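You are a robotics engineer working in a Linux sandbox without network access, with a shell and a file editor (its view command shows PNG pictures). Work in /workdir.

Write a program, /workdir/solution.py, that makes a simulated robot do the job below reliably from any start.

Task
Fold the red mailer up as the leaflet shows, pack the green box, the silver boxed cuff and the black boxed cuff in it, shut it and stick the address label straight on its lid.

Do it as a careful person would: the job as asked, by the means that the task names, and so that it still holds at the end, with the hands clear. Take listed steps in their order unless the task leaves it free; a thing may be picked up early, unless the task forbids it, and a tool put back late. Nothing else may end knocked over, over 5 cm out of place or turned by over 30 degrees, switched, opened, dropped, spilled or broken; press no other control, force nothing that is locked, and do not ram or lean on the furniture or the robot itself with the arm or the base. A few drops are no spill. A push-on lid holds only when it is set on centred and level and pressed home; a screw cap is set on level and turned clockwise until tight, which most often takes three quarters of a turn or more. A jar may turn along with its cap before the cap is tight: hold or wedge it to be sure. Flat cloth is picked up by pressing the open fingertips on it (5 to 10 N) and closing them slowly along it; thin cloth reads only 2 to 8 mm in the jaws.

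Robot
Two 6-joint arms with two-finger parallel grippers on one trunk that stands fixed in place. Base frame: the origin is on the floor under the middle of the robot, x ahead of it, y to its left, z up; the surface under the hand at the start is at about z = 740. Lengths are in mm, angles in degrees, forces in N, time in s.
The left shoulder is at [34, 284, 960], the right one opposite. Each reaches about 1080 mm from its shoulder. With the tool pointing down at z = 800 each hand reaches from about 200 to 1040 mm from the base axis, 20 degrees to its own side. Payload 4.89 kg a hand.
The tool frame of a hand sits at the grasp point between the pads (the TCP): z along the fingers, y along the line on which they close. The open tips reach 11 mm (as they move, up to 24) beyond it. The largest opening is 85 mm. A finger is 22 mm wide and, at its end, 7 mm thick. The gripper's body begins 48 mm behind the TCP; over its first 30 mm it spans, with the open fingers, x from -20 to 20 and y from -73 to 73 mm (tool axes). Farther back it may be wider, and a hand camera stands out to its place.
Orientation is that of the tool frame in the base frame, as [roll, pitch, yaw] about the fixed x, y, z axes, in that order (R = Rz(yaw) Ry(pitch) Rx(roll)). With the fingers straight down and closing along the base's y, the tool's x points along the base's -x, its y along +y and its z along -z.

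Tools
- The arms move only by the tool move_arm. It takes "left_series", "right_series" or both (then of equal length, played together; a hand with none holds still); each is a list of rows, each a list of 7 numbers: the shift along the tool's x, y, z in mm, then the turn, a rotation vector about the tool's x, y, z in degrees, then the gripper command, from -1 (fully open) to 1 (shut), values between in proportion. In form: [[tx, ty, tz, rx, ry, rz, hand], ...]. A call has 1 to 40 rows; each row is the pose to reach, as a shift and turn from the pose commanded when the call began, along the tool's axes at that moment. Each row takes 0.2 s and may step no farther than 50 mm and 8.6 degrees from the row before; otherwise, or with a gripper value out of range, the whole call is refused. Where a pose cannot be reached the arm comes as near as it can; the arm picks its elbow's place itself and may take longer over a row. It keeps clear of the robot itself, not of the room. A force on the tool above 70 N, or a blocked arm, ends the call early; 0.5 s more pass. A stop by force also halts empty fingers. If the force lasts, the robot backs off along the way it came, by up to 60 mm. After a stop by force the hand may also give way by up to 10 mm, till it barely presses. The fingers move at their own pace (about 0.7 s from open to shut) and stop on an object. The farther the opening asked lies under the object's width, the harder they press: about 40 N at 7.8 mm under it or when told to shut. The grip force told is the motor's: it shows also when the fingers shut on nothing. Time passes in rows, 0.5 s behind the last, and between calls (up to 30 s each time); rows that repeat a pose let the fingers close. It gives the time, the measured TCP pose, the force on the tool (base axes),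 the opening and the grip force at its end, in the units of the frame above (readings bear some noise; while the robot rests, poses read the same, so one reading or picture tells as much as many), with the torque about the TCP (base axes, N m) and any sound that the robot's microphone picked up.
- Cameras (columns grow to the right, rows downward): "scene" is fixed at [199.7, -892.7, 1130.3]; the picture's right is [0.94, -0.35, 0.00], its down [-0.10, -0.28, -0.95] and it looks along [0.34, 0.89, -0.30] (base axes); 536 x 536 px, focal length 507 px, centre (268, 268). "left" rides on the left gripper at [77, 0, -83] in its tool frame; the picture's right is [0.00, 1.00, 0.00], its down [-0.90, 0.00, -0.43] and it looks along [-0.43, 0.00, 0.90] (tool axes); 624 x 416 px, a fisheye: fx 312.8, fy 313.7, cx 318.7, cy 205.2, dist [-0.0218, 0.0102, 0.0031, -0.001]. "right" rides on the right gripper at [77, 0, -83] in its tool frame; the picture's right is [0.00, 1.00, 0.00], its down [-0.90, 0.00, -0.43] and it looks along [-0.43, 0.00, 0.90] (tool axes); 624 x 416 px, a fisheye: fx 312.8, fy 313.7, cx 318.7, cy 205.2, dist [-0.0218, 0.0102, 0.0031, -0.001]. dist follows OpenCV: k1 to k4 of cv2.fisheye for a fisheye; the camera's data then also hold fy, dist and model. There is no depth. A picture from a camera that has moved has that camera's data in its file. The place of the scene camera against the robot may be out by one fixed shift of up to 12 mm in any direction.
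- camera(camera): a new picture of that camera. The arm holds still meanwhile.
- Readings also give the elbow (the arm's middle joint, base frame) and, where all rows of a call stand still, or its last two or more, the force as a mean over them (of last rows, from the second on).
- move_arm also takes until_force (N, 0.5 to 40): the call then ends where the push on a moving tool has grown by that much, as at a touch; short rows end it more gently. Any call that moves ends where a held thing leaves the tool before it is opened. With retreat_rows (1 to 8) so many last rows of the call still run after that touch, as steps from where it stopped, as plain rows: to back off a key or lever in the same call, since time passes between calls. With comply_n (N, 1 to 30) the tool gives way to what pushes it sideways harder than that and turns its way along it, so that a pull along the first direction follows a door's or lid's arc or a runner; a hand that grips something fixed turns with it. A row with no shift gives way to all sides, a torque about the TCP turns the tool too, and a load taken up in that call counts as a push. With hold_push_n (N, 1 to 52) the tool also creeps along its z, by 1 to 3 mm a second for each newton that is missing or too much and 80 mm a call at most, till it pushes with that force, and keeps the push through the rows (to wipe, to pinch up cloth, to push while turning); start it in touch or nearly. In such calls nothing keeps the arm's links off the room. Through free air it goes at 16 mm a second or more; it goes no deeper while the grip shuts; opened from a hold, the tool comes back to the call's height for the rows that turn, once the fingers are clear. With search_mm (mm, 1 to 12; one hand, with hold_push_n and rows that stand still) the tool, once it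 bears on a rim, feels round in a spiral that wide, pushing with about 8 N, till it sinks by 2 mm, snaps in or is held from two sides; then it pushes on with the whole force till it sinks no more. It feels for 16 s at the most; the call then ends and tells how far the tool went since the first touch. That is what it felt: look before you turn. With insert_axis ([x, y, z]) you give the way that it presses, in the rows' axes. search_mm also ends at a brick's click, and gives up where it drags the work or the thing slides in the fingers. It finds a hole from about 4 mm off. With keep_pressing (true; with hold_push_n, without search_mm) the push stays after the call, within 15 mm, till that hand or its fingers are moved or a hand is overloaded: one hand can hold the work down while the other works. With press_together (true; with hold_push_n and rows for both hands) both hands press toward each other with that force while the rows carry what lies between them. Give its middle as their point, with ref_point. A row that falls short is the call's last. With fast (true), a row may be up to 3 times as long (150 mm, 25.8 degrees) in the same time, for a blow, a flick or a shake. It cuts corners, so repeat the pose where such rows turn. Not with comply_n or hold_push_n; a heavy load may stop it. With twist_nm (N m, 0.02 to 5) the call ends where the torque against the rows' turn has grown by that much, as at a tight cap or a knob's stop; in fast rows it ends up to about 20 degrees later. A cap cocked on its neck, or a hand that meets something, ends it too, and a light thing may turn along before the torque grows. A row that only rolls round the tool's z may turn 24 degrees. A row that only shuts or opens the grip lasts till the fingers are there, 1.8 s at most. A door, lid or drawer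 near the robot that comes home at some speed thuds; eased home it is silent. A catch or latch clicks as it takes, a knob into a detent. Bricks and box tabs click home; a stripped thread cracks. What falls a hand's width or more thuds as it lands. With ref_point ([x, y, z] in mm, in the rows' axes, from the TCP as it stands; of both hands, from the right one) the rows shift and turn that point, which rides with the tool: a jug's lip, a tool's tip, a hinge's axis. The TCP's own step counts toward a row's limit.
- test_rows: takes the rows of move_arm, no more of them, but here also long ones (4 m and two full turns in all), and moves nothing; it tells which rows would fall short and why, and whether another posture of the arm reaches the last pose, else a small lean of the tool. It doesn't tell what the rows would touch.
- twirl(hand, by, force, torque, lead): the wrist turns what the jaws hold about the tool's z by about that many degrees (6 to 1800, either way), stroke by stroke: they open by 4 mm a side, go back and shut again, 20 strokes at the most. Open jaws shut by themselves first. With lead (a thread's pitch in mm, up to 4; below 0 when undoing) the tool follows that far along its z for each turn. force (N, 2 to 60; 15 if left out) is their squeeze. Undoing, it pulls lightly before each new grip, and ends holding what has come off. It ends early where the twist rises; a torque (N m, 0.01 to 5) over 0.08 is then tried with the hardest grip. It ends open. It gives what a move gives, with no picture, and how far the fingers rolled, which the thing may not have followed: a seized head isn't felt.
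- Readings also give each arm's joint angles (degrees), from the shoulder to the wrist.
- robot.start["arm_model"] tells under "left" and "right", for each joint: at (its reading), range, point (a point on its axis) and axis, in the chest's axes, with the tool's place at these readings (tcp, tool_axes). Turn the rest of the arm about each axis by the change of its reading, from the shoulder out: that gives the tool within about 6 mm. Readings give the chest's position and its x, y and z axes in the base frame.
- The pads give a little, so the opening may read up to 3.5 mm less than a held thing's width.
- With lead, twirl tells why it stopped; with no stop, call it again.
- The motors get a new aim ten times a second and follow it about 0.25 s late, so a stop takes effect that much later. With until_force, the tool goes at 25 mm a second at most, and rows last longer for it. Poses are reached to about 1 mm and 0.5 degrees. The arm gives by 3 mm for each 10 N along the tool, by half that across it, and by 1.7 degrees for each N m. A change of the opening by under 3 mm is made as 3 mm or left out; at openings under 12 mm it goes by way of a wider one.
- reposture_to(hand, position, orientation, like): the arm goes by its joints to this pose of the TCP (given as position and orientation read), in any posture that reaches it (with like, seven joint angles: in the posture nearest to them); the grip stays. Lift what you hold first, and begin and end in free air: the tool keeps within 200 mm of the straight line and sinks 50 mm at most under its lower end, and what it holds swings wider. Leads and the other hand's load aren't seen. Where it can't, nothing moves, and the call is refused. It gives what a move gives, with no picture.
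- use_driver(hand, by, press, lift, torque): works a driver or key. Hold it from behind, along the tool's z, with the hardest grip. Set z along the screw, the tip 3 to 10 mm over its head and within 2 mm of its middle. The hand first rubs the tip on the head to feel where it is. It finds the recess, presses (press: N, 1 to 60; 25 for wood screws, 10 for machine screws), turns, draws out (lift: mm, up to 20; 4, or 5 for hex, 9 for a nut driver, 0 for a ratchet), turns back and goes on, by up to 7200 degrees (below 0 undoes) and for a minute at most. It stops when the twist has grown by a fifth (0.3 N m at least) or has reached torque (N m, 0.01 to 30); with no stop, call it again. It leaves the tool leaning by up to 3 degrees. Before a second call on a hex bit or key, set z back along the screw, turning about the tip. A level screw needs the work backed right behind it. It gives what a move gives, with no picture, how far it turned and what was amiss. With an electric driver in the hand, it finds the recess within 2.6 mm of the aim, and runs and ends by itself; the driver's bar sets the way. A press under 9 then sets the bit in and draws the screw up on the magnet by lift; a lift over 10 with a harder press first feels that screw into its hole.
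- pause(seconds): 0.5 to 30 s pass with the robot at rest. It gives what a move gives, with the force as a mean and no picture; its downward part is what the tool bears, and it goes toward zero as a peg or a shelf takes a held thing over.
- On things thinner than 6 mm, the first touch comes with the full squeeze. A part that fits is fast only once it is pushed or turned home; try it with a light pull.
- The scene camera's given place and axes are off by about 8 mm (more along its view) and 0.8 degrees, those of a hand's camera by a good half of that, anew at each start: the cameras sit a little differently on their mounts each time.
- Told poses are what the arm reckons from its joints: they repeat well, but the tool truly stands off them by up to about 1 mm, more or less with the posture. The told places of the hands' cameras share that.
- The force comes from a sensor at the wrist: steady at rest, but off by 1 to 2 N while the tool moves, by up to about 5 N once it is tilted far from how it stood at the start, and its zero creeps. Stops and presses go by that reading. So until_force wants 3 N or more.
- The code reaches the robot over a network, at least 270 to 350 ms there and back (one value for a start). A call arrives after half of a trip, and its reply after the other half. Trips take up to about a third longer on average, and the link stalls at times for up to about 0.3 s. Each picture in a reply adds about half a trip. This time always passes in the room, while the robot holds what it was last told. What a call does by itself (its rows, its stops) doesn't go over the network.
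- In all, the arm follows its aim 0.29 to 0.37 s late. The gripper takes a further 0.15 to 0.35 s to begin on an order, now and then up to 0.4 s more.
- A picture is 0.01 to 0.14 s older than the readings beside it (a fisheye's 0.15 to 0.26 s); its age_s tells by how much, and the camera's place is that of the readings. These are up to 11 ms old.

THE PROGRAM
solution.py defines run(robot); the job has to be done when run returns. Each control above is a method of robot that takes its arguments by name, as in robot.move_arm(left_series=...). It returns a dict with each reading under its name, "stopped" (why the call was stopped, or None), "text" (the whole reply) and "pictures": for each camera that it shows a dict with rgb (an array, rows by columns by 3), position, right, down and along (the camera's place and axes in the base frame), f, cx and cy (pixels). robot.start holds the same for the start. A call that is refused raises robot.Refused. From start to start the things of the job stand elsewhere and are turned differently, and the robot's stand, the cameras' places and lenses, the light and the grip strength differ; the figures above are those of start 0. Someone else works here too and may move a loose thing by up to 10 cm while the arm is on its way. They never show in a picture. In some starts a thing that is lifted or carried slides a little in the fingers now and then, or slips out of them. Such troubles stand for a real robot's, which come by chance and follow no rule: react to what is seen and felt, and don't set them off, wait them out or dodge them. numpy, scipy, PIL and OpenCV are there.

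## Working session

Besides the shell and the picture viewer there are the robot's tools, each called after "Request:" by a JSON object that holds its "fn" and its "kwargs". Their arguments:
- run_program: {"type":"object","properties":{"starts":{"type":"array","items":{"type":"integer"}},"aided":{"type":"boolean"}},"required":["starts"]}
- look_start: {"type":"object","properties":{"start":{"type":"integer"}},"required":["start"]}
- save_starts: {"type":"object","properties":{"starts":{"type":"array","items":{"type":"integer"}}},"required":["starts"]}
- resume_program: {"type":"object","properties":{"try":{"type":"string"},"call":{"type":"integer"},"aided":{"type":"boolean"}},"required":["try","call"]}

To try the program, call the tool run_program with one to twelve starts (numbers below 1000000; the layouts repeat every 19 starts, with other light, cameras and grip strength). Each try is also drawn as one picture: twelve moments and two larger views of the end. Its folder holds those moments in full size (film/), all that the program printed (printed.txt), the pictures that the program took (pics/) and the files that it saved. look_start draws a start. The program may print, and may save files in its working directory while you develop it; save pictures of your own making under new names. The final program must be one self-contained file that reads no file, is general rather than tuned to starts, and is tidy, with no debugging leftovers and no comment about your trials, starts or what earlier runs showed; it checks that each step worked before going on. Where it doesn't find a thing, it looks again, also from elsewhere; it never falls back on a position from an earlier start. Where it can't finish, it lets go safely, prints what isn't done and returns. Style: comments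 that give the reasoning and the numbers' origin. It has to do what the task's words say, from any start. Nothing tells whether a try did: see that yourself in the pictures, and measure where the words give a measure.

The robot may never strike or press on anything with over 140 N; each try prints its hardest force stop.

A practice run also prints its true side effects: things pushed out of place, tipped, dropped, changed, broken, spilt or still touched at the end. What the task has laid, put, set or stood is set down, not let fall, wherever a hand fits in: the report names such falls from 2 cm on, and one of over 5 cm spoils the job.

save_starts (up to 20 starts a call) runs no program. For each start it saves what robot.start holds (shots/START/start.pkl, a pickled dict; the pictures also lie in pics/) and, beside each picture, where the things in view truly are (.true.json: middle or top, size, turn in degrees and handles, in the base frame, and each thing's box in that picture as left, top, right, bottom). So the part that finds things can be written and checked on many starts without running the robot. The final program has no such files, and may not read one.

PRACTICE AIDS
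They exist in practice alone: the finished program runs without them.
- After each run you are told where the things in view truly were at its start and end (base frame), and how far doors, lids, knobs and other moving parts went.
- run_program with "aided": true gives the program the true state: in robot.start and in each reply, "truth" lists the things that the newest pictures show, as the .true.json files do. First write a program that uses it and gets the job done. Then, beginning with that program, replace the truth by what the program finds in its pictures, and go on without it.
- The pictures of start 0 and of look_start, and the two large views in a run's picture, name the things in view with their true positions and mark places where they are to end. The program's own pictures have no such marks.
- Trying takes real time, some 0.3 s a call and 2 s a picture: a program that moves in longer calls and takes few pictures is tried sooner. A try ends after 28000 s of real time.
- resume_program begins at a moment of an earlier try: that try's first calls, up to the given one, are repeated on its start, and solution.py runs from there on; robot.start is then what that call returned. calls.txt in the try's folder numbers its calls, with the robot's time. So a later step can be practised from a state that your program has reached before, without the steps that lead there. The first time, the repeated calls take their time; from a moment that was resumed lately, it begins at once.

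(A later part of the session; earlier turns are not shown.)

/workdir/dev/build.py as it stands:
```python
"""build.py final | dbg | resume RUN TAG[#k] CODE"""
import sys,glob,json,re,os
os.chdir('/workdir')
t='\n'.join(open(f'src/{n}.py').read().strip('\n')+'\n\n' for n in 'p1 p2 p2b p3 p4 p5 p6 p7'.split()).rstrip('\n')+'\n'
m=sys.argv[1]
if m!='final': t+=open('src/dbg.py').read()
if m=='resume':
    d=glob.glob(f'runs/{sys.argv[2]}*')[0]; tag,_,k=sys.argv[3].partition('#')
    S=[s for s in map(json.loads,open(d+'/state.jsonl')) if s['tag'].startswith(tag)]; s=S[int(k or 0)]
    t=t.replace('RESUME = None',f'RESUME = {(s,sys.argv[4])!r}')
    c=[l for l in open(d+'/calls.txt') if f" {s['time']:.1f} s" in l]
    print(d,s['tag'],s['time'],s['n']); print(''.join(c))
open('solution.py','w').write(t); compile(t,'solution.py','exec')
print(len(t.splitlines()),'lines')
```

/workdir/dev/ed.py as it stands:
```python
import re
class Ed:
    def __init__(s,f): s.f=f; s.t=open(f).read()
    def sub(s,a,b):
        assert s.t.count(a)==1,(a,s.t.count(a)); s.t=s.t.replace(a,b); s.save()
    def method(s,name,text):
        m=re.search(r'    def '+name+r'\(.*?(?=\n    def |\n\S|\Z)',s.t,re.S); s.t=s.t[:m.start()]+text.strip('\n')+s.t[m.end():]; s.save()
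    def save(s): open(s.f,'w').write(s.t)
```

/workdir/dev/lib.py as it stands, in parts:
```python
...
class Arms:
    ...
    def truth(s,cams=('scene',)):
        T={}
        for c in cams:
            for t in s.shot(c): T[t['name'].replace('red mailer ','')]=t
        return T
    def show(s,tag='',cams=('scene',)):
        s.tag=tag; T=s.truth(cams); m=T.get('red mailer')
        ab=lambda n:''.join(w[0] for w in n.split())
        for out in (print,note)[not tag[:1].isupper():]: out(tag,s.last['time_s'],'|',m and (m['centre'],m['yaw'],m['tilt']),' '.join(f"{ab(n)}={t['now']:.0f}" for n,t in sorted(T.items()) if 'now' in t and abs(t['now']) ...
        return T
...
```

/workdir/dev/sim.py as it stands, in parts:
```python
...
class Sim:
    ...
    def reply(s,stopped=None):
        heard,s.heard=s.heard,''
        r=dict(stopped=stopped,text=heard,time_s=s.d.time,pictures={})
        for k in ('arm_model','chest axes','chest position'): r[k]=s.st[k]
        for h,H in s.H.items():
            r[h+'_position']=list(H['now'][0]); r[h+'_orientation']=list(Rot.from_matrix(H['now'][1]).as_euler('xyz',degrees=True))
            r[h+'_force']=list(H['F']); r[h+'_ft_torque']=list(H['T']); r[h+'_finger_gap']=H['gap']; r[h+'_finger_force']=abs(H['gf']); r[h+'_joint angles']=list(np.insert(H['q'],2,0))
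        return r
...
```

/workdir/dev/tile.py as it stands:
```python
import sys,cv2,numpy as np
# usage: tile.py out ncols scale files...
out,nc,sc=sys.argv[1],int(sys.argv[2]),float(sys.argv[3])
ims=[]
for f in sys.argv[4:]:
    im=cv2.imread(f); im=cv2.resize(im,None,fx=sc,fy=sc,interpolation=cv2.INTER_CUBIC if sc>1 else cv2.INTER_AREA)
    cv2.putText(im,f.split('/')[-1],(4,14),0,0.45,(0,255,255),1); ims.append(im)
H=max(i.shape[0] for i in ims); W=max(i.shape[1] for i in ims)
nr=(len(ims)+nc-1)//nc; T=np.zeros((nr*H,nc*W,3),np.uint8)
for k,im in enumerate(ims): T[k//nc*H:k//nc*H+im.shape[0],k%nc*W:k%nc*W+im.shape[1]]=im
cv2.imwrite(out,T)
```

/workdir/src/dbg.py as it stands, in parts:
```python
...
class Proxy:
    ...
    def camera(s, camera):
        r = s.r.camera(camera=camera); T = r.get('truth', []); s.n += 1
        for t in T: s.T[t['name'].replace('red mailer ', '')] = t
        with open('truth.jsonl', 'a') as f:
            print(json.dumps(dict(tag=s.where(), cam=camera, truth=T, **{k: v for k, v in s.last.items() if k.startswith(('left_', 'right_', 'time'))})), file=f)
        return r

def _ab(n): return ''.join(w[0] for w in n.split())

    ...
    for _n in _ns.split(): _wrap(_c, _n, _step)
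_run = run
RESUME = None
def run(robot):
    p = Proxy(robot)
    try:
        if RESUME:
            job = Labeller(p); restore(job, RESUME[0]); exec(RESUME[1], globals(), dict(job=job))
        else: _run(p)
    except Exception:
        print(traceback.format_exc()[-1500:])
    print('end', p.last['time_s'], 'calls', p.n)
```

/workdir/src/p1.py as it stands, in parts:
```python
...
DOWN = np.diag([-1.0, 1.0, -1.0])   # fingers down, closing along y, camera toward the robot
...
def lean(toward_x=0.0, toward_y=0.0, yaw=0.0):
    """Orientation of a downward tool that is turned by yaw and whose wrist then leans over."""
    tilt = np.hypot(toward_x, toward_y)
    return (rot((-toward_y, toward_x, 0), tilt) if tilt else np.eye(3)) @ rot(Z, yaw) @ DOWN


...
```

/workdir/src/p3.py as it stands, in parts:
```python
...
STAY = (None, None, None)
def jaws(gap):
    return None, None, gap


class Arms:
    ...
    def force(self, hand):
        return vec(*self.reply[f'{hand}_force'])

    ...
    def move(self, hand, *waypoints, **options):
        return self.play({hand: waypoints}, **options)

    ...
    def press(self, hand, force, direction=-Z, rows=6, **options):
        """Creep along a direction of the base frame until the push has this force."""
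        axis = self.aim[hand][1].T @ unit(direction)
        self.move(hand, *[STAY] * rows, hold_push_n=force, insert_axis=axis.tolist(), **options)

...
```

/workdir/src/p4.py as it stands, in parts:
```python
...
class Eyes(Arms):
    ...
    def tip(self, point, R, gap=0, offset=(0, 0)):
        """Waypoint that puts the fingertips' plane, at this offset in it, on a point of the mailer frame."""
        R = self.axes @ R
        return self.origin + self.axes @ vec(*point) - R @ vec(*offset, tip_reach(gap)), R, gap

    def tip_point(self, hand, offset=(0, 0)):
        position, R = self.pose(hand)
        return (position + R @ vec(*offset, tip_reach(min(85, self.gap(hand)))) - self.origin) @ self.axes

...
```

```bash
cd /workdir && c() { sed -e 's#_*run_module_as_main/##; s#_run_code/##; s#fold_tray/##; s#stopped in row#row#' | cut -c1-170; }; for s in 0 9 14; do grep -h -B4 -A5 '== latch' runs/072_start$s/log.txt | c; echo; done
```

```text
  t=500.6 fold_side r n=2 p=[ 503.7 -292.   835.9] F=[ 3.9 -2.4  3.9] gap=66.9    
  t=502.4 fold_side r n=1 p=[ 503.2 -275.7  835.3] F=[ 2.2 -2.3  3.5] gap=64.5    
  t=506.0 fold_side r n=11 p=[ 503.9 -272.9  795.6] F=[ 1.2 -0.5 -0.8] gap=24.9  row 11 (right hand): the held thing left the tool  
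  t=507.1 fold_side r n=1 p=[ 504.3 -273.7  794.6] F=[-0.2  1.6  2.6] gap=24.0    
== latch -1 t=507.1 call=285
  t=509.0 fold_side/latch r n=1 p=[ 503.3 -281.7  787.7] F=[-0.2  2.   1.3] gap=34.3    
  t=510.7 fold_side/latch r n=1 p=[ 503.8 -281.8  776.5] F=[1.6 0.8 0.5] gap=34.3 {'until_force': 6} row 1 (right hand): the force on the tool changed  
  t=513.7 fold_side/latch r n=10 p=[ 503.9 -289.5  777.1] F=[1.1 9.  3.5] gap=36.1 {'hold_push_n': 8}   
  t=516.3 fold_side/latch/press r n=8 p=[ 504.3 -288.8  774.1] F=[-6.8  8.2 44.1] gap=34.8 {'hold_push_n': 45}  CLICK 
  t=517.8 fold_side/latch r n=2 p=[ 503.  -289.1  775.6] F=[ 0.7  0.5 -0.1] gap=34.1    
--
  t=575.0 fold_side l n=2 p=[502.6 -48.  836.1] F=[0.  4.5 1.5] gap=66.0    
  t=576.8 fold_side l n=1 p=[502.4 -64.2 835.2] F=[-0.1  3.8  1.6] gap=64.0    
  t=580.3 fold_side l n=11 p=[502.7 -68.3 796.6] F=[ 0.6 -2.2  0.4] gap=24.4  row 11 (left hand): the held thing left the tool;  
  t=581.5 fold_side l n=1 p=[502.7 -68.2 796.6] F=[-1.6 -4.7  5. ] gap=24.4    
== latch 1 t=581.5 call=329
  t=583.3 fold_side/latch l n=1 p=[502.8 -61.9 792.4] F=[-0.4 -9.4  9.1] gap=35.6    
  t=584.8 fold_side/latch l n=1 p=[502.9 -62.6 790. ] F=[-0.6 -1.6 -0.1] gap=34.3 {'until_force': 6} row 1 (left hand): the force on the tool changed   
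  t=586.9 fold_side/latch l n=10 p=[504.6 -61.4 790. ] F=[-0.8 -0.2  1.2] gap=34.8 {'hold_push_n': 8} row 7 (right hand): the force on the tool passed   
!! latch(1,): row 7 (right hand): the force on the tool passed its limit at 70 N (the readings are from after the stop); the commanded pose is now the measured one
!! fold_side(1,): row 7 (right hand): the force on the tool passed its limit at 70 N (the readings are from after the stop); the commanded pose is now the measured one
--
  t=620.6 fold_side l n=2 p=[502.5 -39.8 835.8] F=[0.1 3.1 0.3] gap=66.0    
  t=622.5 fold_side l n=1 p=[502.1 -55.8 835.4] F=[0.5 2.9 0. ] gap=63.1    
  t=625.9 fold_side l n=11 p=[502.  -58.6 796.4] F=[ 0.4 -2.5  0.8] gap=24.0  row 11 (left hand): the held thing left the tool;  
  t=627.3 fold_side l n=1 p=[503.4 -58.8 795.5] F=[-1.5 -3.6  3.3] gap=24.4    
== latch 1 t=627.3 call=357
  t=629.1 fold_side/latch l n=1 p=[503.8 -53.1 791.7] F=[ -1.8 -10.3   7.6] gap=35.6    
  t=630.6 fold_side/latch l n=1 p=[504.1 -54.3 789. ] F=[ 0.1 -4.4  0.1] gap=34.8 {'until_force': 6} row 1 (left hand): the force on the tool changed   
  t=633.8 fold_side/latch l n=11 p=[504.9 -50.3 793. ] F=[  0.7 -22.8   3.7] gap=36.7 {'hold_push_n': 8}   
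  t=636.3 fold_side/latch/press l n=8 p=[505.8 -48.  773.8] F=[-5.  -8.5 35.7] gap=37.2 {'hold_push_n': 45}   
  t=638.2 fold_side/latch l n=5 p=[505.9 -42.5 775.7] F=[-0.8 -0.2  0.9] gap=33.7 {'hold_push_n': 8} row 5 (left hand): the held thing left the tool;   

  t=562.8 fold_side r n=2 p=[ 505.4 -293.5  836.2] F=[-1.5 -3.8 -1. ] gap=66.4    
  t=564.5 fold_side r n=1 p=[ 504.8 -276.4  835.8] F=[-0.4 -3.9 -0.3] gap=64.0    
  t=568.1 fold_side r n=11 p=[ 505.2 -275.   796.9] F=[ 2.2 -0.1 -1.5] gap=26.0  row 11 (right hand): the held thing left the tool  
  t=569.2 fold_side r n=1 p=[ 505.6 -274.9  795.8] F=[-0.6 -1.3  3.6] gap=25.5    
== latch -1 t=569.2 call=331
  t=571.0 fold_side/latch r n=1 p=[ 505.2 -281.7  788.3] F=[1.6 2.8 0.7] gap=34.8    
  t=572.7 fold_side/latch r n=1 p=[ 505.5 -282.   777.1] F=[1.6 2.1 0.5] gap=34.8 {'until_force': 6} row 1 (right hand): the force on the tool changed  
  t=575.6 fold_side/latch r n=10 p=[ 505.7 -291.3  777.4] F=[-1.1  5.4  6.8] gap=35.2 {'hold_push_n': 8}   
  t=578.1 fold_side/latch/press r n=8 p=[ 506.1 -290.7  774.4] F=[-6.8  7.1 42.8] gap=34.3 {'hold_push_n': 45}  CLICK 
  t=579.6 fold_side/latch r n=2 p=[ 504.8 -290.   775.9] F=[ 1.4  0.4 -0.8] gap=34.3    
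--
  t=632.7 fold_side l n=7 p=[501.5   8.5 837.4] F=[-1.3  1.7  3.2] gap=66.9    
  t=634.0 fold_side l n=2 p=[502.6 -49.8 835.3] F=[0.  4.  4.3] gap=67.1    
  t=635.7 fold_side l n=1 p=[502.7 -67.2 834.5] F=[-0.4  3.4  4.3] gap=65.6    
  t=638.8 fold_side l n=11 p=[503.2 -70.2 795.2] F=[-0.8 -4.8  5.3] gap=25.3    
== latch 1 t=638.8 call=374
  t=640.6 fold_side/latch l n=1 p=[503.  -64.3 791.8] F=[ -0.9 -10.1  10.1] gap=36.7    
  t=642.2 fold_side/latch l n=1 p=[503.9 -65.9 783.3] F=[ 0.5 -4.8 -1.8] gap=34.8 {'until_force': 6} row 1 (left hand): the force on the tool changed   
  t=645.1 fold_side/latch l n=10 p=[504.4 -60.5 785.6] F=[  1.2 -17.3   5.4] gap=37.6 {'hold_push_n': 8}   
  t=647.6 fold_side/latch/press l n=8 p=[504.8 -60.3 773.1] F=[-5.4 -8.8 43.4] gap=38.7 {'hold_push_n': 45}   
  t=649.1 fold_side/latch l n=5 p=[504.8 -57.7 775.1] F=[-0.3 -2.1  0.9] gap=34.3 {'hold_push_n': 8} row 4 (left hand): the held thing left the tool;   
--
  t=687.5 fold_side/hold_floor/hold r n=1 p=[ 506.2 -227.   767.8] F=[ 0.5 -0.2 -0.7] gap=0.0 {'until_force': 5} row 1 (right hand): the force on the tool changed  
  t=689.6 fold_side/hold_floor/hold/press r n=6 p=[ 506.3 -226.9  767.3] F=[-7.4 -0.7 31.1] gap=0.0 {'hold_push_n': 30, 'keep_pressing': True}   
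LOOK t=689.6 place=[ 505.1 -169.4    0.9] err=[ 0.1  0.6 89.9] tilt=0 agree=0.84 seen:  | true: bw=88 fw=88 lbe=88 lfe=90 liw=108 low=90 lwt=69 l=-18 rbe=90 rfe=90 riw=92
  t=696.9 fold_side l n=24 p=[503.2 -65.2 789.3] F=[ 0.1 -0.2 -1. ] gap=60.1    
== latch 1 t=696.9 call=408
  t=698.6 fold_side/latch l n=1 p=[503.6 -57.6 787.9] F=[-0.1 -0.4 -0.9] gap=34.1    
  t=700.4 fold_side/latch l n=1 p=[503.2 -57.  775.8] F=[0.9 0.  0.5] gap=34.1 {'until_force': 6} row 1 (left hand): the force on the tool changed   
  t=703.3 fold_side/latch l n=10 p=[503.6 -50.8 775.9] F=[ 0.6 -6.6  3.5] gap=36.1 {'hold_push_n': 8}   
  t=705.8 fold_side/latch/press l n=8 p=[503.9 -51.5 773.1] F=[-8.2 -1.8 44.8] gap=34.3 {'hold_push_n': 45}  CLICK 
  t=707.1 fold_side/latch l n=2 p=[502.7 -51.4 773.6] F=[ 2.9 -7.3  4. ] gap=34.1    

  t=475.1 fold_side r n=7 p=[ 500.4 -349.1  837. ] F=[-0.6  0.9  0.3] gap=66.7    
  t=476.5 fold_side r n=2 p=[ 500.4 -289.7  834.7] F=[-2.2 -2.6  1.9] gap=67.3    
  t=478.2 fold_side r n=1 p=[ 501.5 -273.6  833.4] F=[-1.  -1.4  1.2] gap=64.7    
  t=481.4 fold_side r n=11 p=[ 501.  -271.9  794.5] F=[ 0.5 -2.8  6.6] gap=25.1    
== latch -1 t=481.4 call=266
  t=483.1 fold_side/latch r n=1 p=[ 500.1 -279.   786. ] F=[0.2 1.4 1.3] gap=34.3    
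  t=484.8 fold_side/latch r n=1 p=[ 500.6 -279.7  776.9] F=[1.2 0.8 2.3] gap=34.3 {'until_force': 6} row 1 (right hand): the force on the tool changed  
  t=487.8 fold_side/latch r n=10 p=[ 500.6 -288.4  777.5] F=[1.6 5.6 7.7] gap=34.6 {'hold_push_n': 8}   
  t=490.3 fold_side/latch/press r n=8 p=[ 501.  -287.7  774.6] F=[-5.6  2.8 42.5] gap=34.0 {'hold_push_n': 45}  CLICK 
  t=491.6 fold_side/latch r n=2 p=[ 499.9 -287.8  775.9] F=[ 0.9 -0.1  0.3] gap=34.0    
--
  t=547.4 fold_side l n=2 p=[500.8 -48.1 836.2] F=[0.1 2.3 0.9] gap=66.7    
  t=549.1 fold_side l n=1 p=[500.8 -64.7 835.4] F=[-0.7  2.8  1.6] gap=64.4    
  t=552.8 fold_side l n=11 p=[500.9 -68.1 796.4] F=[ 1.4 -2.4 -0.8] gap=24.4  row 11 (left hand): the held thing left the tool;  
  t=554.0 fold_side l n=1 p=[500.8 -68.2 796. ] F=[ 0.  -3.7  4.3] gap=24.4    
== latch 1 t=554.0 call=310
  t=555.7 fold_side/latch l n=1 p=[501.2 -61.9 792.3] F=[-0.8 -8.9  9. ] gap=35.6    
  t=557.1 fold_side/latch l n=1 p=[501.4 -63.3 788.4] F=[-0.4 -4.8 -1. ] gap=34.6 {'until_force': 6} row 1 (left hand): the force on the tool changed   
  t=560.3 fold_side/latch l n=11 p=[501.3 -56.9 791.4] F=[  0.  -15.8   6.3] gap=36.0 {'hold_push_n': 8}   
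  t=563.4 fold_side/latch/press l n=8 p=[503.6 -55.3 773.6] F=[-0.5 -5.1 30.9] gap=37.6 {'hold_push_n': 45}   
  t=565.5 fold_side/latch l n=5 p=[503.3 -48.9 774.5] F=[ 2.7 -4.7  8.1] gap=35.6 {'hold_push_n': 8}   
```

```bash
cd /workdir && python - <<'EOF'
import sys; sys.path.insert(0,'dev')
from ed import Ed
e=Ed('src/dbg.py')
e.sub("_run = run\n", '''def show(job, tag='', cams=('scene',), only=None):
    job.robot.T.clear()
    for c in cams: job.robot.camera(c)
    T = job.robot.T; m = T.get('red mailer')
    print(tag, job.reply['time_s'], '|', m and (m['centre'], m['yaw'] + 90, m['tilt']), ' '.join(f"{_ab(n)}={t['now']:.0f}" for n, t in sorted(T.items()) if 'now' in t and abs(t['now']) > .5 and (not only or _ab(n) in only)),
          '| F', job.force('left'), job.force('right'), f"gap {job.gap('left'):.1f} {job.gap('right'):.1f}")
_run = run
''')
e.sub("exec(RESUME[1], globals(), dict(job=job))","globals()['job'] = job; exec(RESUME[1], globals())")
EOF
cat > /tmp/c.py <<'EOF'
side=1; hand='left'
def astride(y, height, tilt, gap): return job.tip((0, side * y, height), lean(0, side * tilt), gap, (0, side * gap / 2))
o=('low','lwt','liw','lbe','lfe','fw','bw')
show(job,'start',('scene','left'),o)
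for height, tilt, gap in ((62, 25, 58), (58, 12, 52), (52, 4, 46), (46, 0, 38), (40, 0, 24), (30, 0, 24)):
    job.move(hand, astride(116,height,tilt,gap)); show(job,f'{height} {tilt} {gap}',('scene','left'),o)
job.move(hand, job.tip((0, side * 112, 24), DOWN, 34)); show(job,'34',('scene','left','right'),o)
EOF
grep -A6 "== fold_side 1" runs/072_start14/log.txt | head -3; python dev/build.py resume 072_start14 'fold_side 1' "$(cat /tmp/c.py)"; grep -E " (547.4|549.1|552.8) s" runs/072_start14/calls.txt; grep -E " (255.1) s" runs/072_start9/calls.txt
```

```text
== fold_side 1 t=500.6 call=278
  t=507.1 _run_module_as_main/_run_code/fold_tray/fold_side/hold_floor l n=12 p=[481.2  59.9 913.9] F=[ 0.  -1.2 -0.5] gap=0.0    
  t=507.1 _run_module_as_main/_run_code/fold_tray/fold_side/hold_floor r n=12 p=[ 496.3 -249.5  894.2] F=[ 0.  -0.5 -0.3] gap=0.0    
runs/072_start14 fold_side 1 500.6 278
275 500.6 s move_arm

1691 lines
307 547.4 s move_arm
308 549.1 s move_arm
309 552.8 s move_arm
171 255.1 s move_arm
```

Request:
{"fn": "resume_program", "kwargs": {"try": "072_start14", "call": 308, "aided": true}}

```text
start 14: the program ran to its end; ended at 569 s after 24 calls; force stops 0; side effects: po mailer is still touched; po mailer left inner is still touched; picture: runs/073_start14/film.png
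truly, at the start (base frame, mm): red mailer middle [434.0, 114.0, 741.0], turned -101.0 degrees; green box middle [336.0, 371.0, 751.0], turned -71.0 degrees; red mailer inside top [438.0, 113.0, 743.0], turned -101.0 degrees; boxed cuff middle [572.0, -170.0, 774.0], turned 127.0 degrees; boxed cuff middle [528.0, -321.0, 774.0], turned -136.0 degrees; address label middle [628.0, 382.0, 815.0], turned -79.0 degrees; label feeder middle [660.0, 388.0, 777.0], turned -79.0 degrees; red mailer left inner wall middle [480.0, 347.0, 741.0], turned to 0.0 degrees (shut 90.0, open 0.0); red mailer left wall top middle [472.0, 306.0, 741.0], turned to 0.0 degrees (shut 90.0, open 0.0); red mailer left outer wall middle [464.0, 264.0, 741.0], turned to -0.0 degrees (shut 90.0, open 0.0); red mailer left back ear middle [564.0, 231.0, 741.0], turned to 0.0 degrees (shut 90.0, open 0.0); red mailer right back ear middle [509.0, -44.0, 741.0], turned to 0.0 degrees (shut 90.0, open 0.0); red mailer right lid wing middle [614.0, -57.0, 741.0], turned to 0.0 degrees (shut 90.0, open 0.0); red mailer right inner wall middle [387.0, -120.0, 741.0], turned to 0.0 degrees (shut 90.0, open 0.0); red mailer right wall top middle [395.0, -78.0, 741.0], turned to 0.0 degrees (shut 90.0, open 0.0); red mailer left lid wing middle [666.0, 202.0, 741.0], turned to 0.0 degrees (shut 90.0, open 0.0)
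truly, at the end (base frame, mm): red mailer middle [503.0, -171.0, 741.0], turned -90.0 degrees; green box middle [336.0, 371.0, 751.0], turned -71.0 degrees; red mailer inside top [507.0, -171.0, 743.0], turned -90.0 degrees; address label middle [628.0, 382.0, 815.0], turned -79.0 degrees; red mailer left outer wall middle [503.0, -58.0, 781.0], turned to 89.3 degrees (shut 90.0, open 0.0); red mailer left inner wall middle [503.0, -76.0, 782.0], turned to 65.3 degrees (shut 90.0, open 0.0); red mailer left wall top middle [503.0, -61.0, 820.0], turned to 97.7 degrees (shut 90.0, open 0.0); red mailer left front ear middle [466.0, -61.0, 780.0], turned to 89.6 degrees (shut 90.0, open 0.0); red mailer right inner wall middle [503.0, -278.0, 782.0], turned to 91.8 degrees (shut 90.0, open 0.0); red mailer right outer wall middle [503.0, -285.0, 781.0], turned to 89.7 degrees (shut 90.0, open 0.0); red mailer right back ear middle [541.0, -282.0, 781.0], turned to 89.6 degrees (shut 90.0, open 0.0); red mailer right wall top middle [503.0, -282.0, 821.0], turned to 87.6 degrees (shut 90.0, open 0.0); red mailer front wall middle [436.0, -171.0, 781.0], turned to 89.5 degrees (shut 90.0, open 0.0); red mailer back wall middle [571.0, -171.0, 781.0], turned to 87.8 degrees (shut 90.0, open 0.0); red mailer lid middle [595.0, -171.0, 882.0], turned to -17.8 degrees (shut 90.0, open 0.0); red mailer right lid wing middle [593.0, -303.0, 882.0], turned to 3.0 degrees (shut 90.0, open 0.0)
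truly, parts that move: red mailer left inner wall turns from 90 (shut) to 0 (open) degrees: 0 at the start, 0 to 65.3 on the way, 65.3 at the end; red mailer left wall top turns from 90 (shut) to 0 (open) degrees: 0 at the start, 0 to 98.4 on the way, 97.7 at the end; red mailer left outer wall turns from 90 (shut) to 0 (open) degrees: -0 at the start, -0 to 90.3 on the way, 89.3 at the end; red mailer left back ear turns from 90 (shut) to 0 (open) degrees: 0 at the start, -40 to 161.2 on the way, 89.5 at the end; red mailer right back ear turns from 90 (shut) to 0 (open) degrees: 0 at the start, -78.8 to 159.1 on the way, 89.6 at the end; red mailer right lid wing turns from 90 (shut) to 0 (open) degrees: 0 at the start, -14.6 to 79.8 on the way, 3 at the end; red mailer right inner wall turns from 90 (shut) to 0 (open) degrees: 0 at the start, 0 to 116.7 on the way, 91.8 at the end; red mailer right wall top turns from 90 (shut) to 0 (open) degrees: 0 at the start, 0 to 87.7 on the way, 87.6 at the end
start 549.1 | ([503.0, -171.0, 741.0], 0.0, 0) lbe=90 lfe=90 liw=22 low=90 lwt=41 | F [-0.7  2.8  1.6] [-6.  -0.3 30.2] gap 64.4 0.0
62 25 58 551.6 | ([503.0, -171.0, 741.0], 0.0, 0) lbe=90 lfe=90 liw=21 low=90 lwt=63 | F [0.  1.  1.9] [-5.9 -0.3 29.8] gap 58.1 0.0
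58 12 52 554.6 | ([503.0, -171.0, 741.0], 0.0, 0) lbe=90 lfe=90 liw=21 low=89 lwt=84 | F [ 0.7 -0.7  1.3] [-5.8 -0.1 30.4] gap 52.8 0.0
52 4 46 557.3 | ([503.0, -171.0, 741.0], 0.0, 0) lbe=90 lfe=90 liw=25 low=89 lwt=98 | F [ 0.3 -1.2  2.8] [-5.8 -0.6 30.1] gap 45.9 0.0
46 0 38 560.0 | ([503.0, -171.0, 741.0], 0.0, 0) lbe=90 lfe=90 liw=42 low=89 lwt=98 | F [ 0.2 -2.4  1.9] [-6.1 -0.2 30. ] gap 38.0 0.0
40 0 24 562.6 | ([503.0, -171.0, 741.0], 0.0, 0) lbe=90 lfe=90 liw=62 low=89 lwt=98 | F [ 0.  -4.  -0.4] [-6.2 -0.6 30.3] gap 24.4 0.0
30 0 24 564.8 | ([503.0, -171.0, 741.0], 0.0, 0) lbe=90 lfe=90 liw=65 low=89 lwt=98 | F [ 0.3 -3.9  3.4] [-5.7 -0.4 29.9] gap 24.4 0.0
34 567.5 | ([503.0, -171.0, 741.0], 0.0, 0) bw=88 fw=90 lbe=90 lfe=90 liw=65 low=89 lwt=98 | F [ -2.6 -12.7   9.1] [-5.5  0.5 29.7] gap 36.0 0.0
end 567.5 calls 24
```

```bash
cd /workdir && ls runs/073_start14/pics | tail -20; python dev/tile.py /tmp/t.png 2 0.9 $(ls runs/073_start14/pics/*_left.png | tail -3) $(ls runs/073_start14/pics/*_right.png | tail -1)
```

```text
364_left.json
364_left.png
366_scene.json
366_scene.png
367_left.json
367_left.png
369_scene.json
369_scene.png
370_left.json
370_left.png
372_scene.json
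372_scene.png
373_left.json
373_left.png
375_scene.json
375_scene.png
376_left.json
376_left.png
377_right.json
377_right.png
```

View /tmp/t.png

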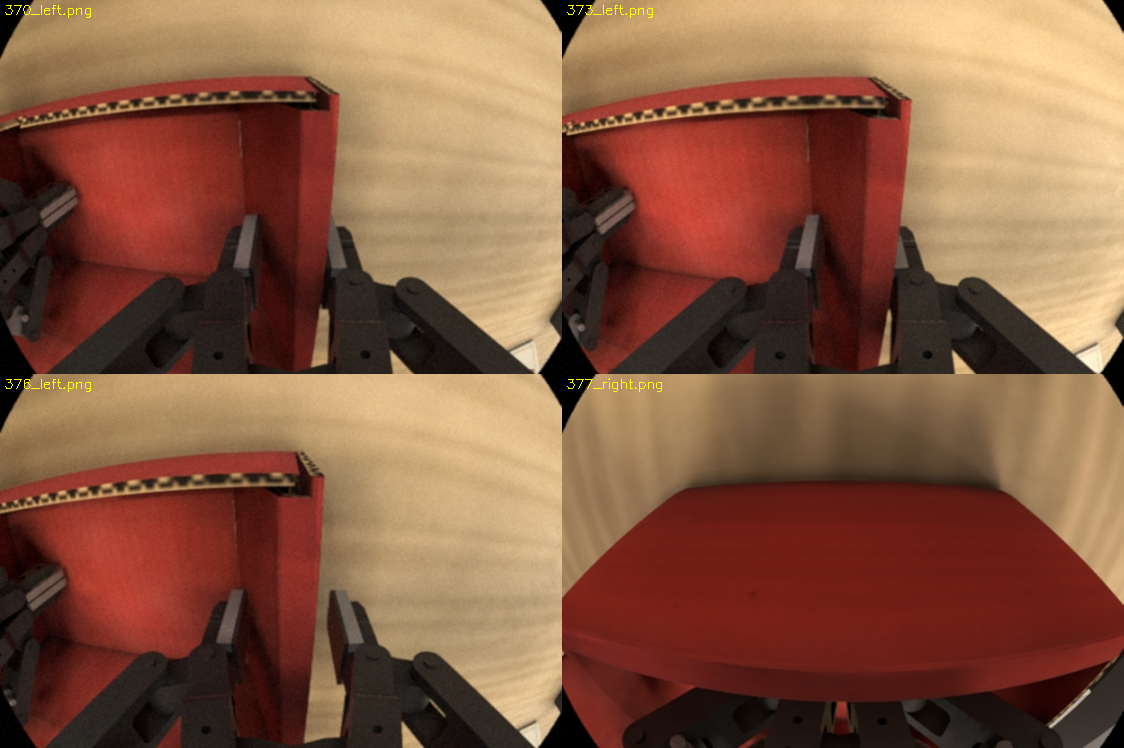

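```bash
cd /workdir && python - <<'EOF'
import json
for l in open('runs/073_start14/truth.jsonl'):
    t=json.loads(l)
    if t['cam']=='scene': print(t['time_s'],t['left_position'],t['left_orientation'],t['left_force'],t['left_ft_torque'],'|',t['right_position'],t['right_orientation'],t['right_force'],t['right_ft_torque'])
EOF
grep "LOOK" runs/072_start14/log.txt | awk '/t=5[0-2]/' | cut -c1-100; grep -A22 '== latch 1' runs/072_start14/log.txt | sed -e 's#_*run_module_as_main/##; s#_run_code/##; s#fold_tray/##; s#stopped in row#row#' | cut -c1-170
```

```text
549.1 [500.6, -64.7, 835.3] [-137.7, 0.1, 179.9] [-0.7, 2.8, 1.6] [-0.2, -0.07, 0.02] | [501.4, -229.4, 767.6] [180.0, 7.9, -90.1] [-6.0, -0.3, 30.2] [-0.26, 0.11, -0.06]
551.6 [501.4, -71.9, 832.7] [-154.8, 0.0, 179.9] [0.0, 1.0, 1.9] [-0.05, -0.03, 0.01] | [501.5, -229.3, 767.6] [180.0, 7.9, -90.1] [-5.9, -0.3, 29.8] [-0.28, 0.09, -0.04]
554.6 [501.5, -75.5, 824.4] [-168.0, -0.1, -180.0] [0.7, -0.7, 1.3] [-0.02, -0.04, 0.03] | [501.5, -229.4, 767.6] [180.0, 8.0, -90.1] [-5.8, -0.1, 30.4] [-0.25, 0.1, -0.04]
557.3 [501.3, -75.8, 815.9] [-176.0, 0.0, 180.0] [0.3, -1.2, 2.8] [0.04, -0.01, 0.01] | [501.5, -229.3, 767.6] [180.0, 7.9, -90.1] [-5.8, -0.6, 30.1] [-0.27, 0.11, -0.05]
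560.0 [501.5, -73.6, 808.8] [-180.0, -0.2, 180.0] [0.2, -2.4, 1.9] [0.03, 0.02, 0.0] | [501.5, -229.4, 767.6] [180.0, 8.0, -90.1] [-6.1, -0.2, 30.0] [-0.25, 0.06, -0.06]
562.6 [501.1, -66.4, 803.2] [-179.9, -0.2, 180.0] [0.0, -4.0, -0.4] [0.05, 0.0, -0.01] | [501.6, -229.3, 767.6] [180.0, 7.9, -90.1] [-6.2, -0.6, 30.3] [-0.27, 0.07, -0.06]
564.8 [501.2, -67.5, 795.4] [-179.7, -0.1, -180.0] [0.3, -3.9, 3.4] [0.0, 0.03, 0.03] | [501.6, -229.3, 767.6] [180.0, 7.9, -90.1] [-5.7, -0.4, 29.9] [-0.22, 0.08, -0.06]
567.5 [501.0, -61.8, 791.0] [-179.2, -0.1, 179.8] [-2.6, -12.7, 9.1] [-0.27, 0.06, -0.03] | [501.6, -229.3, 767.6] [180.0, 8.0, -90.1] [-5.5, 0.5, 29.7] [-0.27, 0.04, -0.06]
LOOK t=500.6 place=[ 501.3 -170.     0.1] err=[-0.7  1.  90.1] tilt=0 agree=0.90 seen: ro=90 | true:
LOOK t=508.2 place=[ 501.  -170.4   -0. ] err=[-1.   0.6 90. ] tilt=0 agree=0.73 seen:  | true: bw=8
LOOK t=515.3 place=[ 501.  -170.7    0. ] err=[-1.   0.3 90. ] tilt=0 agree=0.68 seen:  | true: bw=8
== latch 1 t=554.0 call=310
  t=555.7 fold_side/latch l n=1 p=[501.2 -61.9 792.3] F=[-0.8 -8.9  9. ] gap=35.6    
  t=557.1 fold_side/latch l n=1 p=[501.4 -63.3 788.4] F=[-0.4 -4.8 -1. ] gap=34.6 {'until_force': 6} row 1 (left hand): the force on the tool changed   
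  t=560.3 fold_side/latch l n=11 p=[501.3 -56.9 791.4] F=[  0.  -15.8   6.3] gap=36.0 {'hold_push_n': 8}   
  t=563.4 fold_side/latch/press l n=8 p=[503.6 -55.3 773.6] F=[-0.5 -5.1 30.9] gap=37.6 {'hold_push_n': 45}   
  t=565.5 fold_side/latch l n=5 p=[503.3 -48.9 774.5] F=[ 2.7 -4.7  8.1] gap=35.6 {'hold_push_n': 8}   
  t=567.2 fold_side/latch/press l n=8 p=[503.7 -49.1 774.7] F=[-0.5  0.5  5. ] gap=34.3 {'hold_push_n': 45} row 5 (left hand): the held thing left the tool;   
  t=569.0 fold_side/latch/press l n=4 p=[504.  -49.6 773.9] F=[-4.9  7.7 44.3] gap=34.3 {'hold_push_n': 45}   
  t=570.7 fold_side/latch l n=4 p=[503.6 -47.  774.7] F=[ 1.9 -3.7  9.7] gap=36.3 {'hold_push_n': 8}   
  t=573.2 fold_side/latch/press l n=8 p=[504.  -48.5 771.4] F=[-2.7  3.4 44.3] gap=38.0 {'hold_push_n': 45}  CLICK 
  t=575.4 fold_side/latch l n=3 p=[502.1 -50.9 773. ] F=[ 0.2 -2.3  0.5] gap=33.7  row 3 (left hand): the held thing left the tool;   
  t=576.7 fold_side/latch l n=1 p=[504.7 -48.7 774. ] F=[ 0.1 -1.  -0.8] gap=33.7    
  t=578.3 fold_side/latch/rise l n=3 p=[504.3 -47.2 869.6] F=[ 0.4 -1.1 -0.6] gap=33.7    
  t=579.6 inspect/hover/rise l n=2 p=[504.9 -47.9 939.9] F=[ 0.1 -0.8 -0.4] gap=33.7    
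  t=581.6 inspect/hover/rise r n=5 p=[ 500.2 -230.   938.9] F=[ 0.   0.3 -0.8] gap=0.0    
  t=584.9 inspect/hover l n=12 p=[481.9   4.4 963.1] F=[ 0.2 -1.  -0.7] gap=0.0    
  t=584.9 inspect/hover r n=12 p=[ 481.5 -345.5  964.7] F=[ 0.2 -0.2 -0.3] gap=0.0    
LOOK t=584.9 place=[ 502.2 -161.6    0.2] err=[-0.8  0.4 90.2] tilt=0 agree=0.88 seen: lo=90 | true: bw=88 fw=90 lbe=90 lfe=90 liw=85 low=90 lwt=94 l=-18 rbe=90 rfe=90 ri
== pack  t=584.9 call=328
  t=590.3 pack l n=9 p=[421.1 330.6 997.7] F=[-0.1 -1.5 -0.2] gap=84.8    
FIND t=590.3 green box [334.7 372.3 109.5] shine=0.73 -> green box err=[-1.3  1.3] 0.5
== put_in green box 12 0 t=590.3 call=330
== bring green box t=590.3 call=330
```

```bash
cd /workdir && cat > /tmp/c.py <<'EOF'
side=1; hand='left'
def astride(y, height, tilt, gap): return job.tip((0, side * y, height), lean(0, side * tilt), gap, (0, side * gap / 2))
o=('low','lwt','liw')
job.move(hand, *[astride(116,*k) for k in ((62, 25, 58), (58, 12, 52), (52, 4, 46), (46, 0, 38), (46,0,38))])
for k in ((26,0,38),(28,0,30),(30,0,24),(32,0,19),(34,0,15),(35,0,12),(28,0,12),(20,0,12),(14,0,12),(10,0,12)):
    job.move(hand, astride(115.5,*k), step=5); show(job,f'{k} {"click" in job.reply["text"]}',('scene',),o)
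    if job.force(hand)[2]>25: break
show(job,'end',('left',),o)
job.press(hand,45,rows=8); show(job,f'{"click" in job.reply["text"]} {job.tip_point(hand)}',('scene','left'),o)
EOF
python dev/build.py resume 072_start14 'fold_side 1' "$(cat /tmp/c.py)"
```

```text
runs/072_start14 fold_side 1 500.6 278
275 500.6 s move_arm

1691 lines
```

Request:
{"fn": "resume_program", "kwargs": {"try": "072_start14", "call": 308, "aided": true}}

```text
start 14: the program ran to its end; ended at 577 s after 25 calls; force stops 0; side effects: po mailer is still touched; po mailer left side is still touched; po mailer left roll is still touched; po mailer left inner is still touched; picture: runs/074_start14/film.png
truly, at the start (base frame, mm): red mailer middle [434.0, 114.0, 741.0], turned -101.0 degrees; green box middle [336.0, 371.0, 751.0], turned -71.0 degrees; red mailer inside top [438.0, 113.0, 743.0], turned -101.0 degrees; boxed cuff middle [572.0, -170.0, 774.0], turned 127.0 degrees; boxed cuff middle [528.0, -321.0, 774.0], turned -136.0 degrees; address label middle [628.0, 382.0, 815.0], turned -79.0 degrees; label feeder middle [660.0, 388.0, 777.0], turned -79.0 degrees; red mailer left inner wall middle [480.0, 347.0, 741.0], turned to 0.0 degrees (shut 90.0, open 0.0); red mailer left wall top middle [472.0, 306.0, 741.0], turned to 0.0 degrees (shut 90.0, open 0.0); red mailer left outer wall middle [464.0, 264.0, 741.0], turned to -0.0 degrees (shut 90.0, open 0.0); red mailer left back ear middle [564.0, 231.0, 741.0], turned to 0.0 degrees (shut 90.0, open 0.0); red mailer right back ear middle [509.0, -44.0, 741.0], turned to 0.0 degrees (shut 90.0, open 0.0); red mailer right lid wing middle [614.0, -57.0, 741.0], turned to 0.0 degrees (shut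 90.0, open 0.0); red mailer right inner wall middle [387.0, -120.0, 741.0], turned to 0.0 degrees (shut 90.0, open 0.0); red mailer right wall top middle [395.0, -78.0, 741.0], turned to 0.0 degrees (shut 90.0, open 0.0); red mailer left lid wing middle [666.0, 202.0, 741.0], turned to 0.0 degrees (shut 90.0, open 0.0)
truly, at the end (base frame, mm): red mailer middle [503.0, -171.0, 741.0], turned -90.0 degrees; green box middle [336.0, 371.0, 751.0], turned -71.0 degrees; red mailer inside top [507.0, -171.0, 743.0], turned -90.0 degrees; address label middle [628.0, 382.0, 815.0], turned -79.0 degrees; red mailer left outer wall middle [503.0, -57.0, 781.0], turned to 89.7 degrees (shut 90.0, open 0.0); red mailer left inner wall middle [503.0, -66.0, 784.0], turned to 105.9 degrees (shut 90.0, open 0.0); red mailer left front ear middle [466.0, -61.0, 780.0], turned to 89.6 degrees (shut 90.0, open 0.0); red mailer left wall top middle [503.0, -60.0, 822.0], turned to 70.4 degrees (shut 90.0, open 0.0); red mailer right inner wall middle [503.0, -277.0, 782.0], turned to 91.8 degrees (shut 90.0, open 0.0); red mailer right outer wall middle [503.0, -284.0, 781.0], turned to 89.7 degrees (shut 90.0, open 0.0); red mailer right back ear middle [541.0, -281.0, 781.0], turned to 89.6 degrees (shut 90.0, open 0.0); red mailer right wall top middle [503.0, -281.0, 821.0], turned to 87.6 degrees (shut 90.0, open 0.0); red mailer front wall middle [436.0, -171.0, 781.0], turned to 89.5 degrees (shut 90.0, open 0.0); red mailer back wall middle [571.0, -171.0, 781.0], turned to 87.8 degrees (shut 90.0, open 0.0); red mailer lid middle [595.0, -171.0, 881.0], turned to -17.8 degrees (shut 90.0, open 0.0); red mailer right lid wing middle [593.0, -303.0, 882.0], turned to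 3.0 degrees (shut 90.0, open 0.0)
truly, parts that move: red mailer left inner wall turns from 90 (shut) to 0 (open) degrees: 0 at the start, 0 to 105.9 on the way, 105.9 at the end; red mailer left wall top turns from 90 (shut) to 0 (open) degrees: 0 at the start, 0 to 99.8 on the way, 70.4 at the end; red mailer left outer wall turns from 90 (shut) to 0 (open) degrees: -0 at the start, -0 to 90.3 on the way, 89.7 at the end; red mailer left back ear turns from 90 (shut) to 0 (open) degrees: 0 at the start, 0 to 90 on the way, 89.9 at the end; red mailer right back ear turns from 90 (shut) to 0 (open) degrees: 0 at the start, 0 to 89.6 on the way, 89.6 at the end; red mailer right lid wing turns from 90 (shut) to 0 (open) degrees: 0 at the start, 0 to 3 on the way, 3 at the end; red mailer right inner wall turns from 90 (shut) to 0 (open) degrees: 0 at the start, 0 to 91.8 on the way, 91.8 at the end; red mailer right wall top turns from 90 (shut) to 0 (open) degrees: 0 at the start, 0 to 87.6 on the way, 87.6 at the end
(26, 0, 38) False 554.2 | ([503.0, -171.0, 741.0], 0.0, 0) liw=53 low=90 lwt=100 | F [ 0.  -1.8  1.2] [-6.  -0.6 30.3] gap 38.9 0.0
(28, 0, 30) False 556.4 | ([503.0, -171.0, 741.0], 0.0, 0) liw=60 low=90 lwt=99 | F [-0.9 -3.  -0.7] [-6.  -0.6 30.1] gap 30.0 0.0
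(30, 0, 24) False 558.6 | ([503.0, -171.0, 741.0], 0.0, 0) liw=65 low=89 lwt=98 | F [ 0.4 -4.6 -1.4] [-6.   0.  30.1] gap 24.4 0.0
(32, 0, 19) False 560.9 | ([503.0, -171.0, 741.0], 0.0, 0) liw=75 low=89 lwt=90 | F [-0.1 -8.  -0.5] [-6.1  0.5 30.7] gap 22.1 0.0
(34, 0, 15) False 563.0 | ([503.0, -171.0, 741.0], 0.0, 0) liw=92 low=89 lwt=78 | F [ 1.2 -7.8 -1.2] [-5.5  1.1 30.2] gap 17.5 0.0
(35, 0, 12) False 565.3 | ([503.0, -171.0, 741.0], 0.0, 0) liw=104 low=90 lwt=71 | F [-0.4 -6.3 -3.9] [-5.5  0.7 30.2] gap 13.5 0.0
(28, 0, 12) False 567.0 | ([503.0, -171.0, 741.0], 0.0, 0) liw=104 low=90 lwt=71 | F [-0.6 -5.5  8. ] [-5.3  1.  30. ] gap 13.2 0.0
(20, 0, 12) False 568.8 | ([503.0, -171.0, 741.0], 0.0, 0) liw=104 low=90 lwt=71 | F [-0.7 -5.5 10.2] [-5.2  1.3 30.1] gap 13.9 0.0
(14, 0, 12) False 570.6 | ([503.0, -171.0, 741.0], 0.0, 0) liw=105 low=90 lwt=71 | F [ 0.8 -5.8 12.7] [-5.2  1.1 30.1] gap 13.9 0.0
(10, 0, 12) False 572.2 | ([503.0, -171.0, 741.0], 0.0, 0) liw=105 low=90 lwt=71 | F [ 0.2 -6.2 13.5] [-5.1  1.2 29.7] gap 14.5 0.0
end 572.2 | ([503.0, -171.0, 741.0], 0.0, 0) liw=105 low=90 lwt=70 | F [ 0.2 -6.2 13.5] [-5.1  1.2 29.7] gap 14.5 0.0
False [  1.5 107.6   9.5] 575.7 | ([503.0, -171.0, 741.0], 0.0, 0) liw=106 low=90 lwt=70 | F [-6.1  0.4 43.4] [-3.9  1.  28.4] gap 13.9 0.0
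end 575.7 calls 25
```

```bash
cd /workdir && cat > /tmp/c.py <<'EOF'
side=1; hand='left'
def astride(y, height, tilt, gap): return job.tip((0, side * y, height), lean(0, side * tilt), gap, (0, side * gap / 2))
o=('low','lwt','liw')
def sh(t): show(job,f'{t} {"click" in job.reply["text"]} {job.tip_point(hand)}',('scene',),o)
job.move(hand, *[astride(116,*k) for k in ((62, 25, 58), (58, 12, 52), (52, 4, 46), (46, 0, 38), (46,0,38))])
job.move(hand, *[astride(116.5,*k) for k in ((26,0,38),(28,0,30),(30,0,24),(32,0,19),(34,0,15),(34,0,15))], step=5); sh('rolled')
job.move(hand, astride(116.5,12,0,15), step=5); sh('low')
job.press(hand,20); sh('palm')
job.move(hand, job.tip((0,side*110,job.tip_point(hand)[2]-3),DOWN,9)); sh('9')
job.move(hand, jaws(0),STAY); sh('0')
job.press(hand,45,rows=8); sh('45')
job.move(hand, jaws(15),STAY); sh('15')
job.press(hand,45,rows=8); sh('45')
EOF
python dev/build.py resume 072_start14 'fold_side 1' "$(cat /tmp/c.py)"
```

```text
runs/072_start14 fold_side 1 500.6 278
275 500.6 s move_arm

1691 lines
```

Request:
{"fn": "resume_program", "kwargs": {"try": "072_start14", "call": 308, "aided": true}}

```text
start 14: the program ran to its end; ended at 577 s after 15 calls; force stops 0; side effects: po mailer is still touched; po mailer left roll is still touched; picture: runs/075_start14/film.png
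truly, at the start (base frame, mm): red mailer middle [434.0, 114.0, 741.0], turned -101.0 degrees; green box middle [336.0, 371.0, 751.0], turned -71.0 degrees; red mailer inside top [438.0, 113.0, 743.0], turned -101.0 degrees; boxed cuff middle [572.0, -170.0, 774.0], turned 127.0 degrees; boxed cuff middle [528.0, -321.0, 774.0], turned -136.0 degrees; address label middle [628.0, 382.0, 815.0], turned -79.0 degrees; label feeder middle [660.0, 388.0, 777.0], turned -79.0 degrees; red mailer left inner wall middle [480.0, 347.0, 741.0], turned to 0.0 degrees (shut 90.0, open 0.0); red mailer left wall top middle [472.0, 306.0, 741.0], turned to 0.0 degrees (shut 90.0, open 0.0); red mailer left outer wall middle [464.0, 264.0, 741.0], turned to -0.0 degrees (shut 90.0, open 0.0); red mailer left back ear middle [564.0, 231.0, 741.0], turned to 0.0 degrees (shut 90.0, open 0.0); red mailer right back ear middle [509.0, -44.0, 741.0], turned to 0.0 degrees (shut 90.0, open 0.0); red mailer right lid wing middle [614.0, -57.0, 741.0], turned to 0.0 degrees (shut 90.0, open 0.0); red mailer right inner wall middle [387.0, -120.0, 741.0], turned to 0.0 degrees (shut 90.0, open 0.0); red mailer right wall top middle [395.0, -78.0, 741.0], turned to 0.0 degrees (shut 90.0, open 0.0); red mailer left lid wing middle [666.0, 202.0, 741.0], turned to 0.0 degrees (shut 90.0, open 0.0)
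truly, at the end (base frame, mm): red mailer middle [503.0, -170.0, 741.0], turned -90.0 degrees; green box middle [336.0, 371.0, 751.0], turned -71.0 degrees; red mailer inside top [507.0, -170.0, 743.0], turned -90.0 degrees; boxed cuff middle [541.0, -630.0, 774.0], turned 180.0 degrees; address label middle [628.0, 382.0, 815.0], turned -79.0 degrees; red mailer left outer wall middle [504.0, -57.0, 781.0], turned to 89.9 degrees (shut 90.0, open 0.0); red mailer left inner wall middle [504.0, -64.0, 781.0], turned to 87.4 degrees (shut 90.0, open 0.0); red mailer left wall top middle [504.0, -61.0, 820.0], turned to 92.0 degrees (shut 90.0, open 0.0); red mailer right inner wall middle [503.0, -277.0, 782.0], turned to 91.8 degrees (shut 90.0, open 0.0); red mailer right outer wall middle [503.0, -284.0, 781.0], turned to 89.7 degrees (shut 90.0, open 0.0); red mailer right wall top middle [503.0, -281.0, 821.0], turned to 87.6 degrees (shut 90.0, open 0.0); red mailer front wall middle [437.0, -170.0, 781.0], turned to 89.5 degrees (shut 90.0, open 0.0); red mailer back wall middle [571.0, -171.0, 781.0], turned to 89.1 degrees (shut 90.0, open 0.0); red mailer left lid wing middle [593.0, -39.0, 882.0], turned to 0.0 degrees (shut 90.0, open 0.0); red mailer lid middle [592.0, -171.0, 882.0], turned to -17.9 degrees (shut 90.0, open 0.0); red mailer right lid wing middle [591.0, -303.0, 883.0], turned to 3.0 degrees (shut 90.0, open 0.0)
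truly, parts that move: red mailer left inner wall turns from 90 (shut) to 0 (open) degrees: 0 at the start, 0 to 104.1 on the way, 87.4 at the end; red mailer left wall top turns from 90 (shut) to 0 (open) degrees: 0 at the start, 0 to 99.8 on the way, 92 at the end; red mailer left outer wall turns from 90 (shut) to 0 (open) degrees: -0 at the start, -0 to 90.3 on the way, 89.9 at the end; red mailer left back ear turns from 90 (shut) to 0 (open) degrees: 0 at the start, 0 to 90 on the way, 89.6 at the end; red mailer right back ear turns from 90 (shut) to 0 (open) degrees: 0 at the start, 0 to 0 on the way, 0 at the end; red mailer right lid wing turns from 90 (shut) to 0 (open) degrees: 0 at the start, 0 to 3 on the way, 3 at the end; red mailer right inner wall turns from 90 (shut) to 0 (open) degrees: 0 at the start, 0 to 91.8 on the way, 91.8 at the end; red mailer right wall top turns from 90 (shut) to 0 (open) degrees: 0 at the start, 0 to 87.6 on the way, 87.6 at the end
rolled False [  0.1 107.2  32.5] 556.8 | ([503.0, -171.0, 741.0], 0.0, 0) liw=100 low=90 lwt=73 | F [-0.9 -7.6 -3.2] [-5.6  0.4 30.5] gap 15.2 0.0
low False [  1.  106.1  18.7] 559.2 | ([503.0, -171.0, 741.0], 0.0, 0) liw=100 low=90 lwt=73 | F [-0.6 -7.8 13.1] [-5.4  0.4 30.5] gap 16.5 0.0
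palm False [  1.5 105.6  11.6] 561.8 | ([503.0, -171.0, 741.0], 0.0, 0) liw=101 low=90 lwt=73 | F [-0.1 -7.8 14.5] [-5.1  0.9 30.2] gap 17.2 0.0
9 False [  1.1 109.6  10.3] 564.0 | ([503.0, -171.0, 741.0], 0.0, 0) liw=104 low=90 lwt=76 | F [ 5.3 -7.   6.8] [-5.6  0.8 30.1] gap 9.6 0.0
0 True [  1.  109.7   9.8] 570.5 | ([503.0, -171.0, 741.0], 0.0, 0) liw=100 low=90 lwt=80 | F [ 5.6 -7.5  5.9] [-5.6  1.  30.3] gap 9.6 0.0
45 False [  1.4 109.7   8. ] 573.5 | ([503.0, -171.0, 741.0], 0.0, 0) liw=88 low=90 lwt=92 | F [ 4.  -1.4 48. ] [-5.1  0.8 30.9] gap 9.2 0.0
Traceback (most recent call last):
  File "solution.py", line 1687, in run
    job = Labeller(p); restore(job, RESUME[0]); globals()['job'] = job; exec(RESUME[1], globals())
                                                                        ~~~~^^^^^^^^^^^^^^^^^^^^^^
  File "<string>", line 12, in <module>
  File "solution.py", line 599, in move
    return self.play({hand: waypoints}, **options)
           ~~~~~~~~~^^^^^^^^^^^^^^^^^^^^^^^^^^^^^^
  File "solution.py", line 594, in play
    raise Trouble(f'the {hand} hand cannot reach its goal')
<run_path>.Trouble: the left hand cannot reach its goal

end 576.6 calls 15
```

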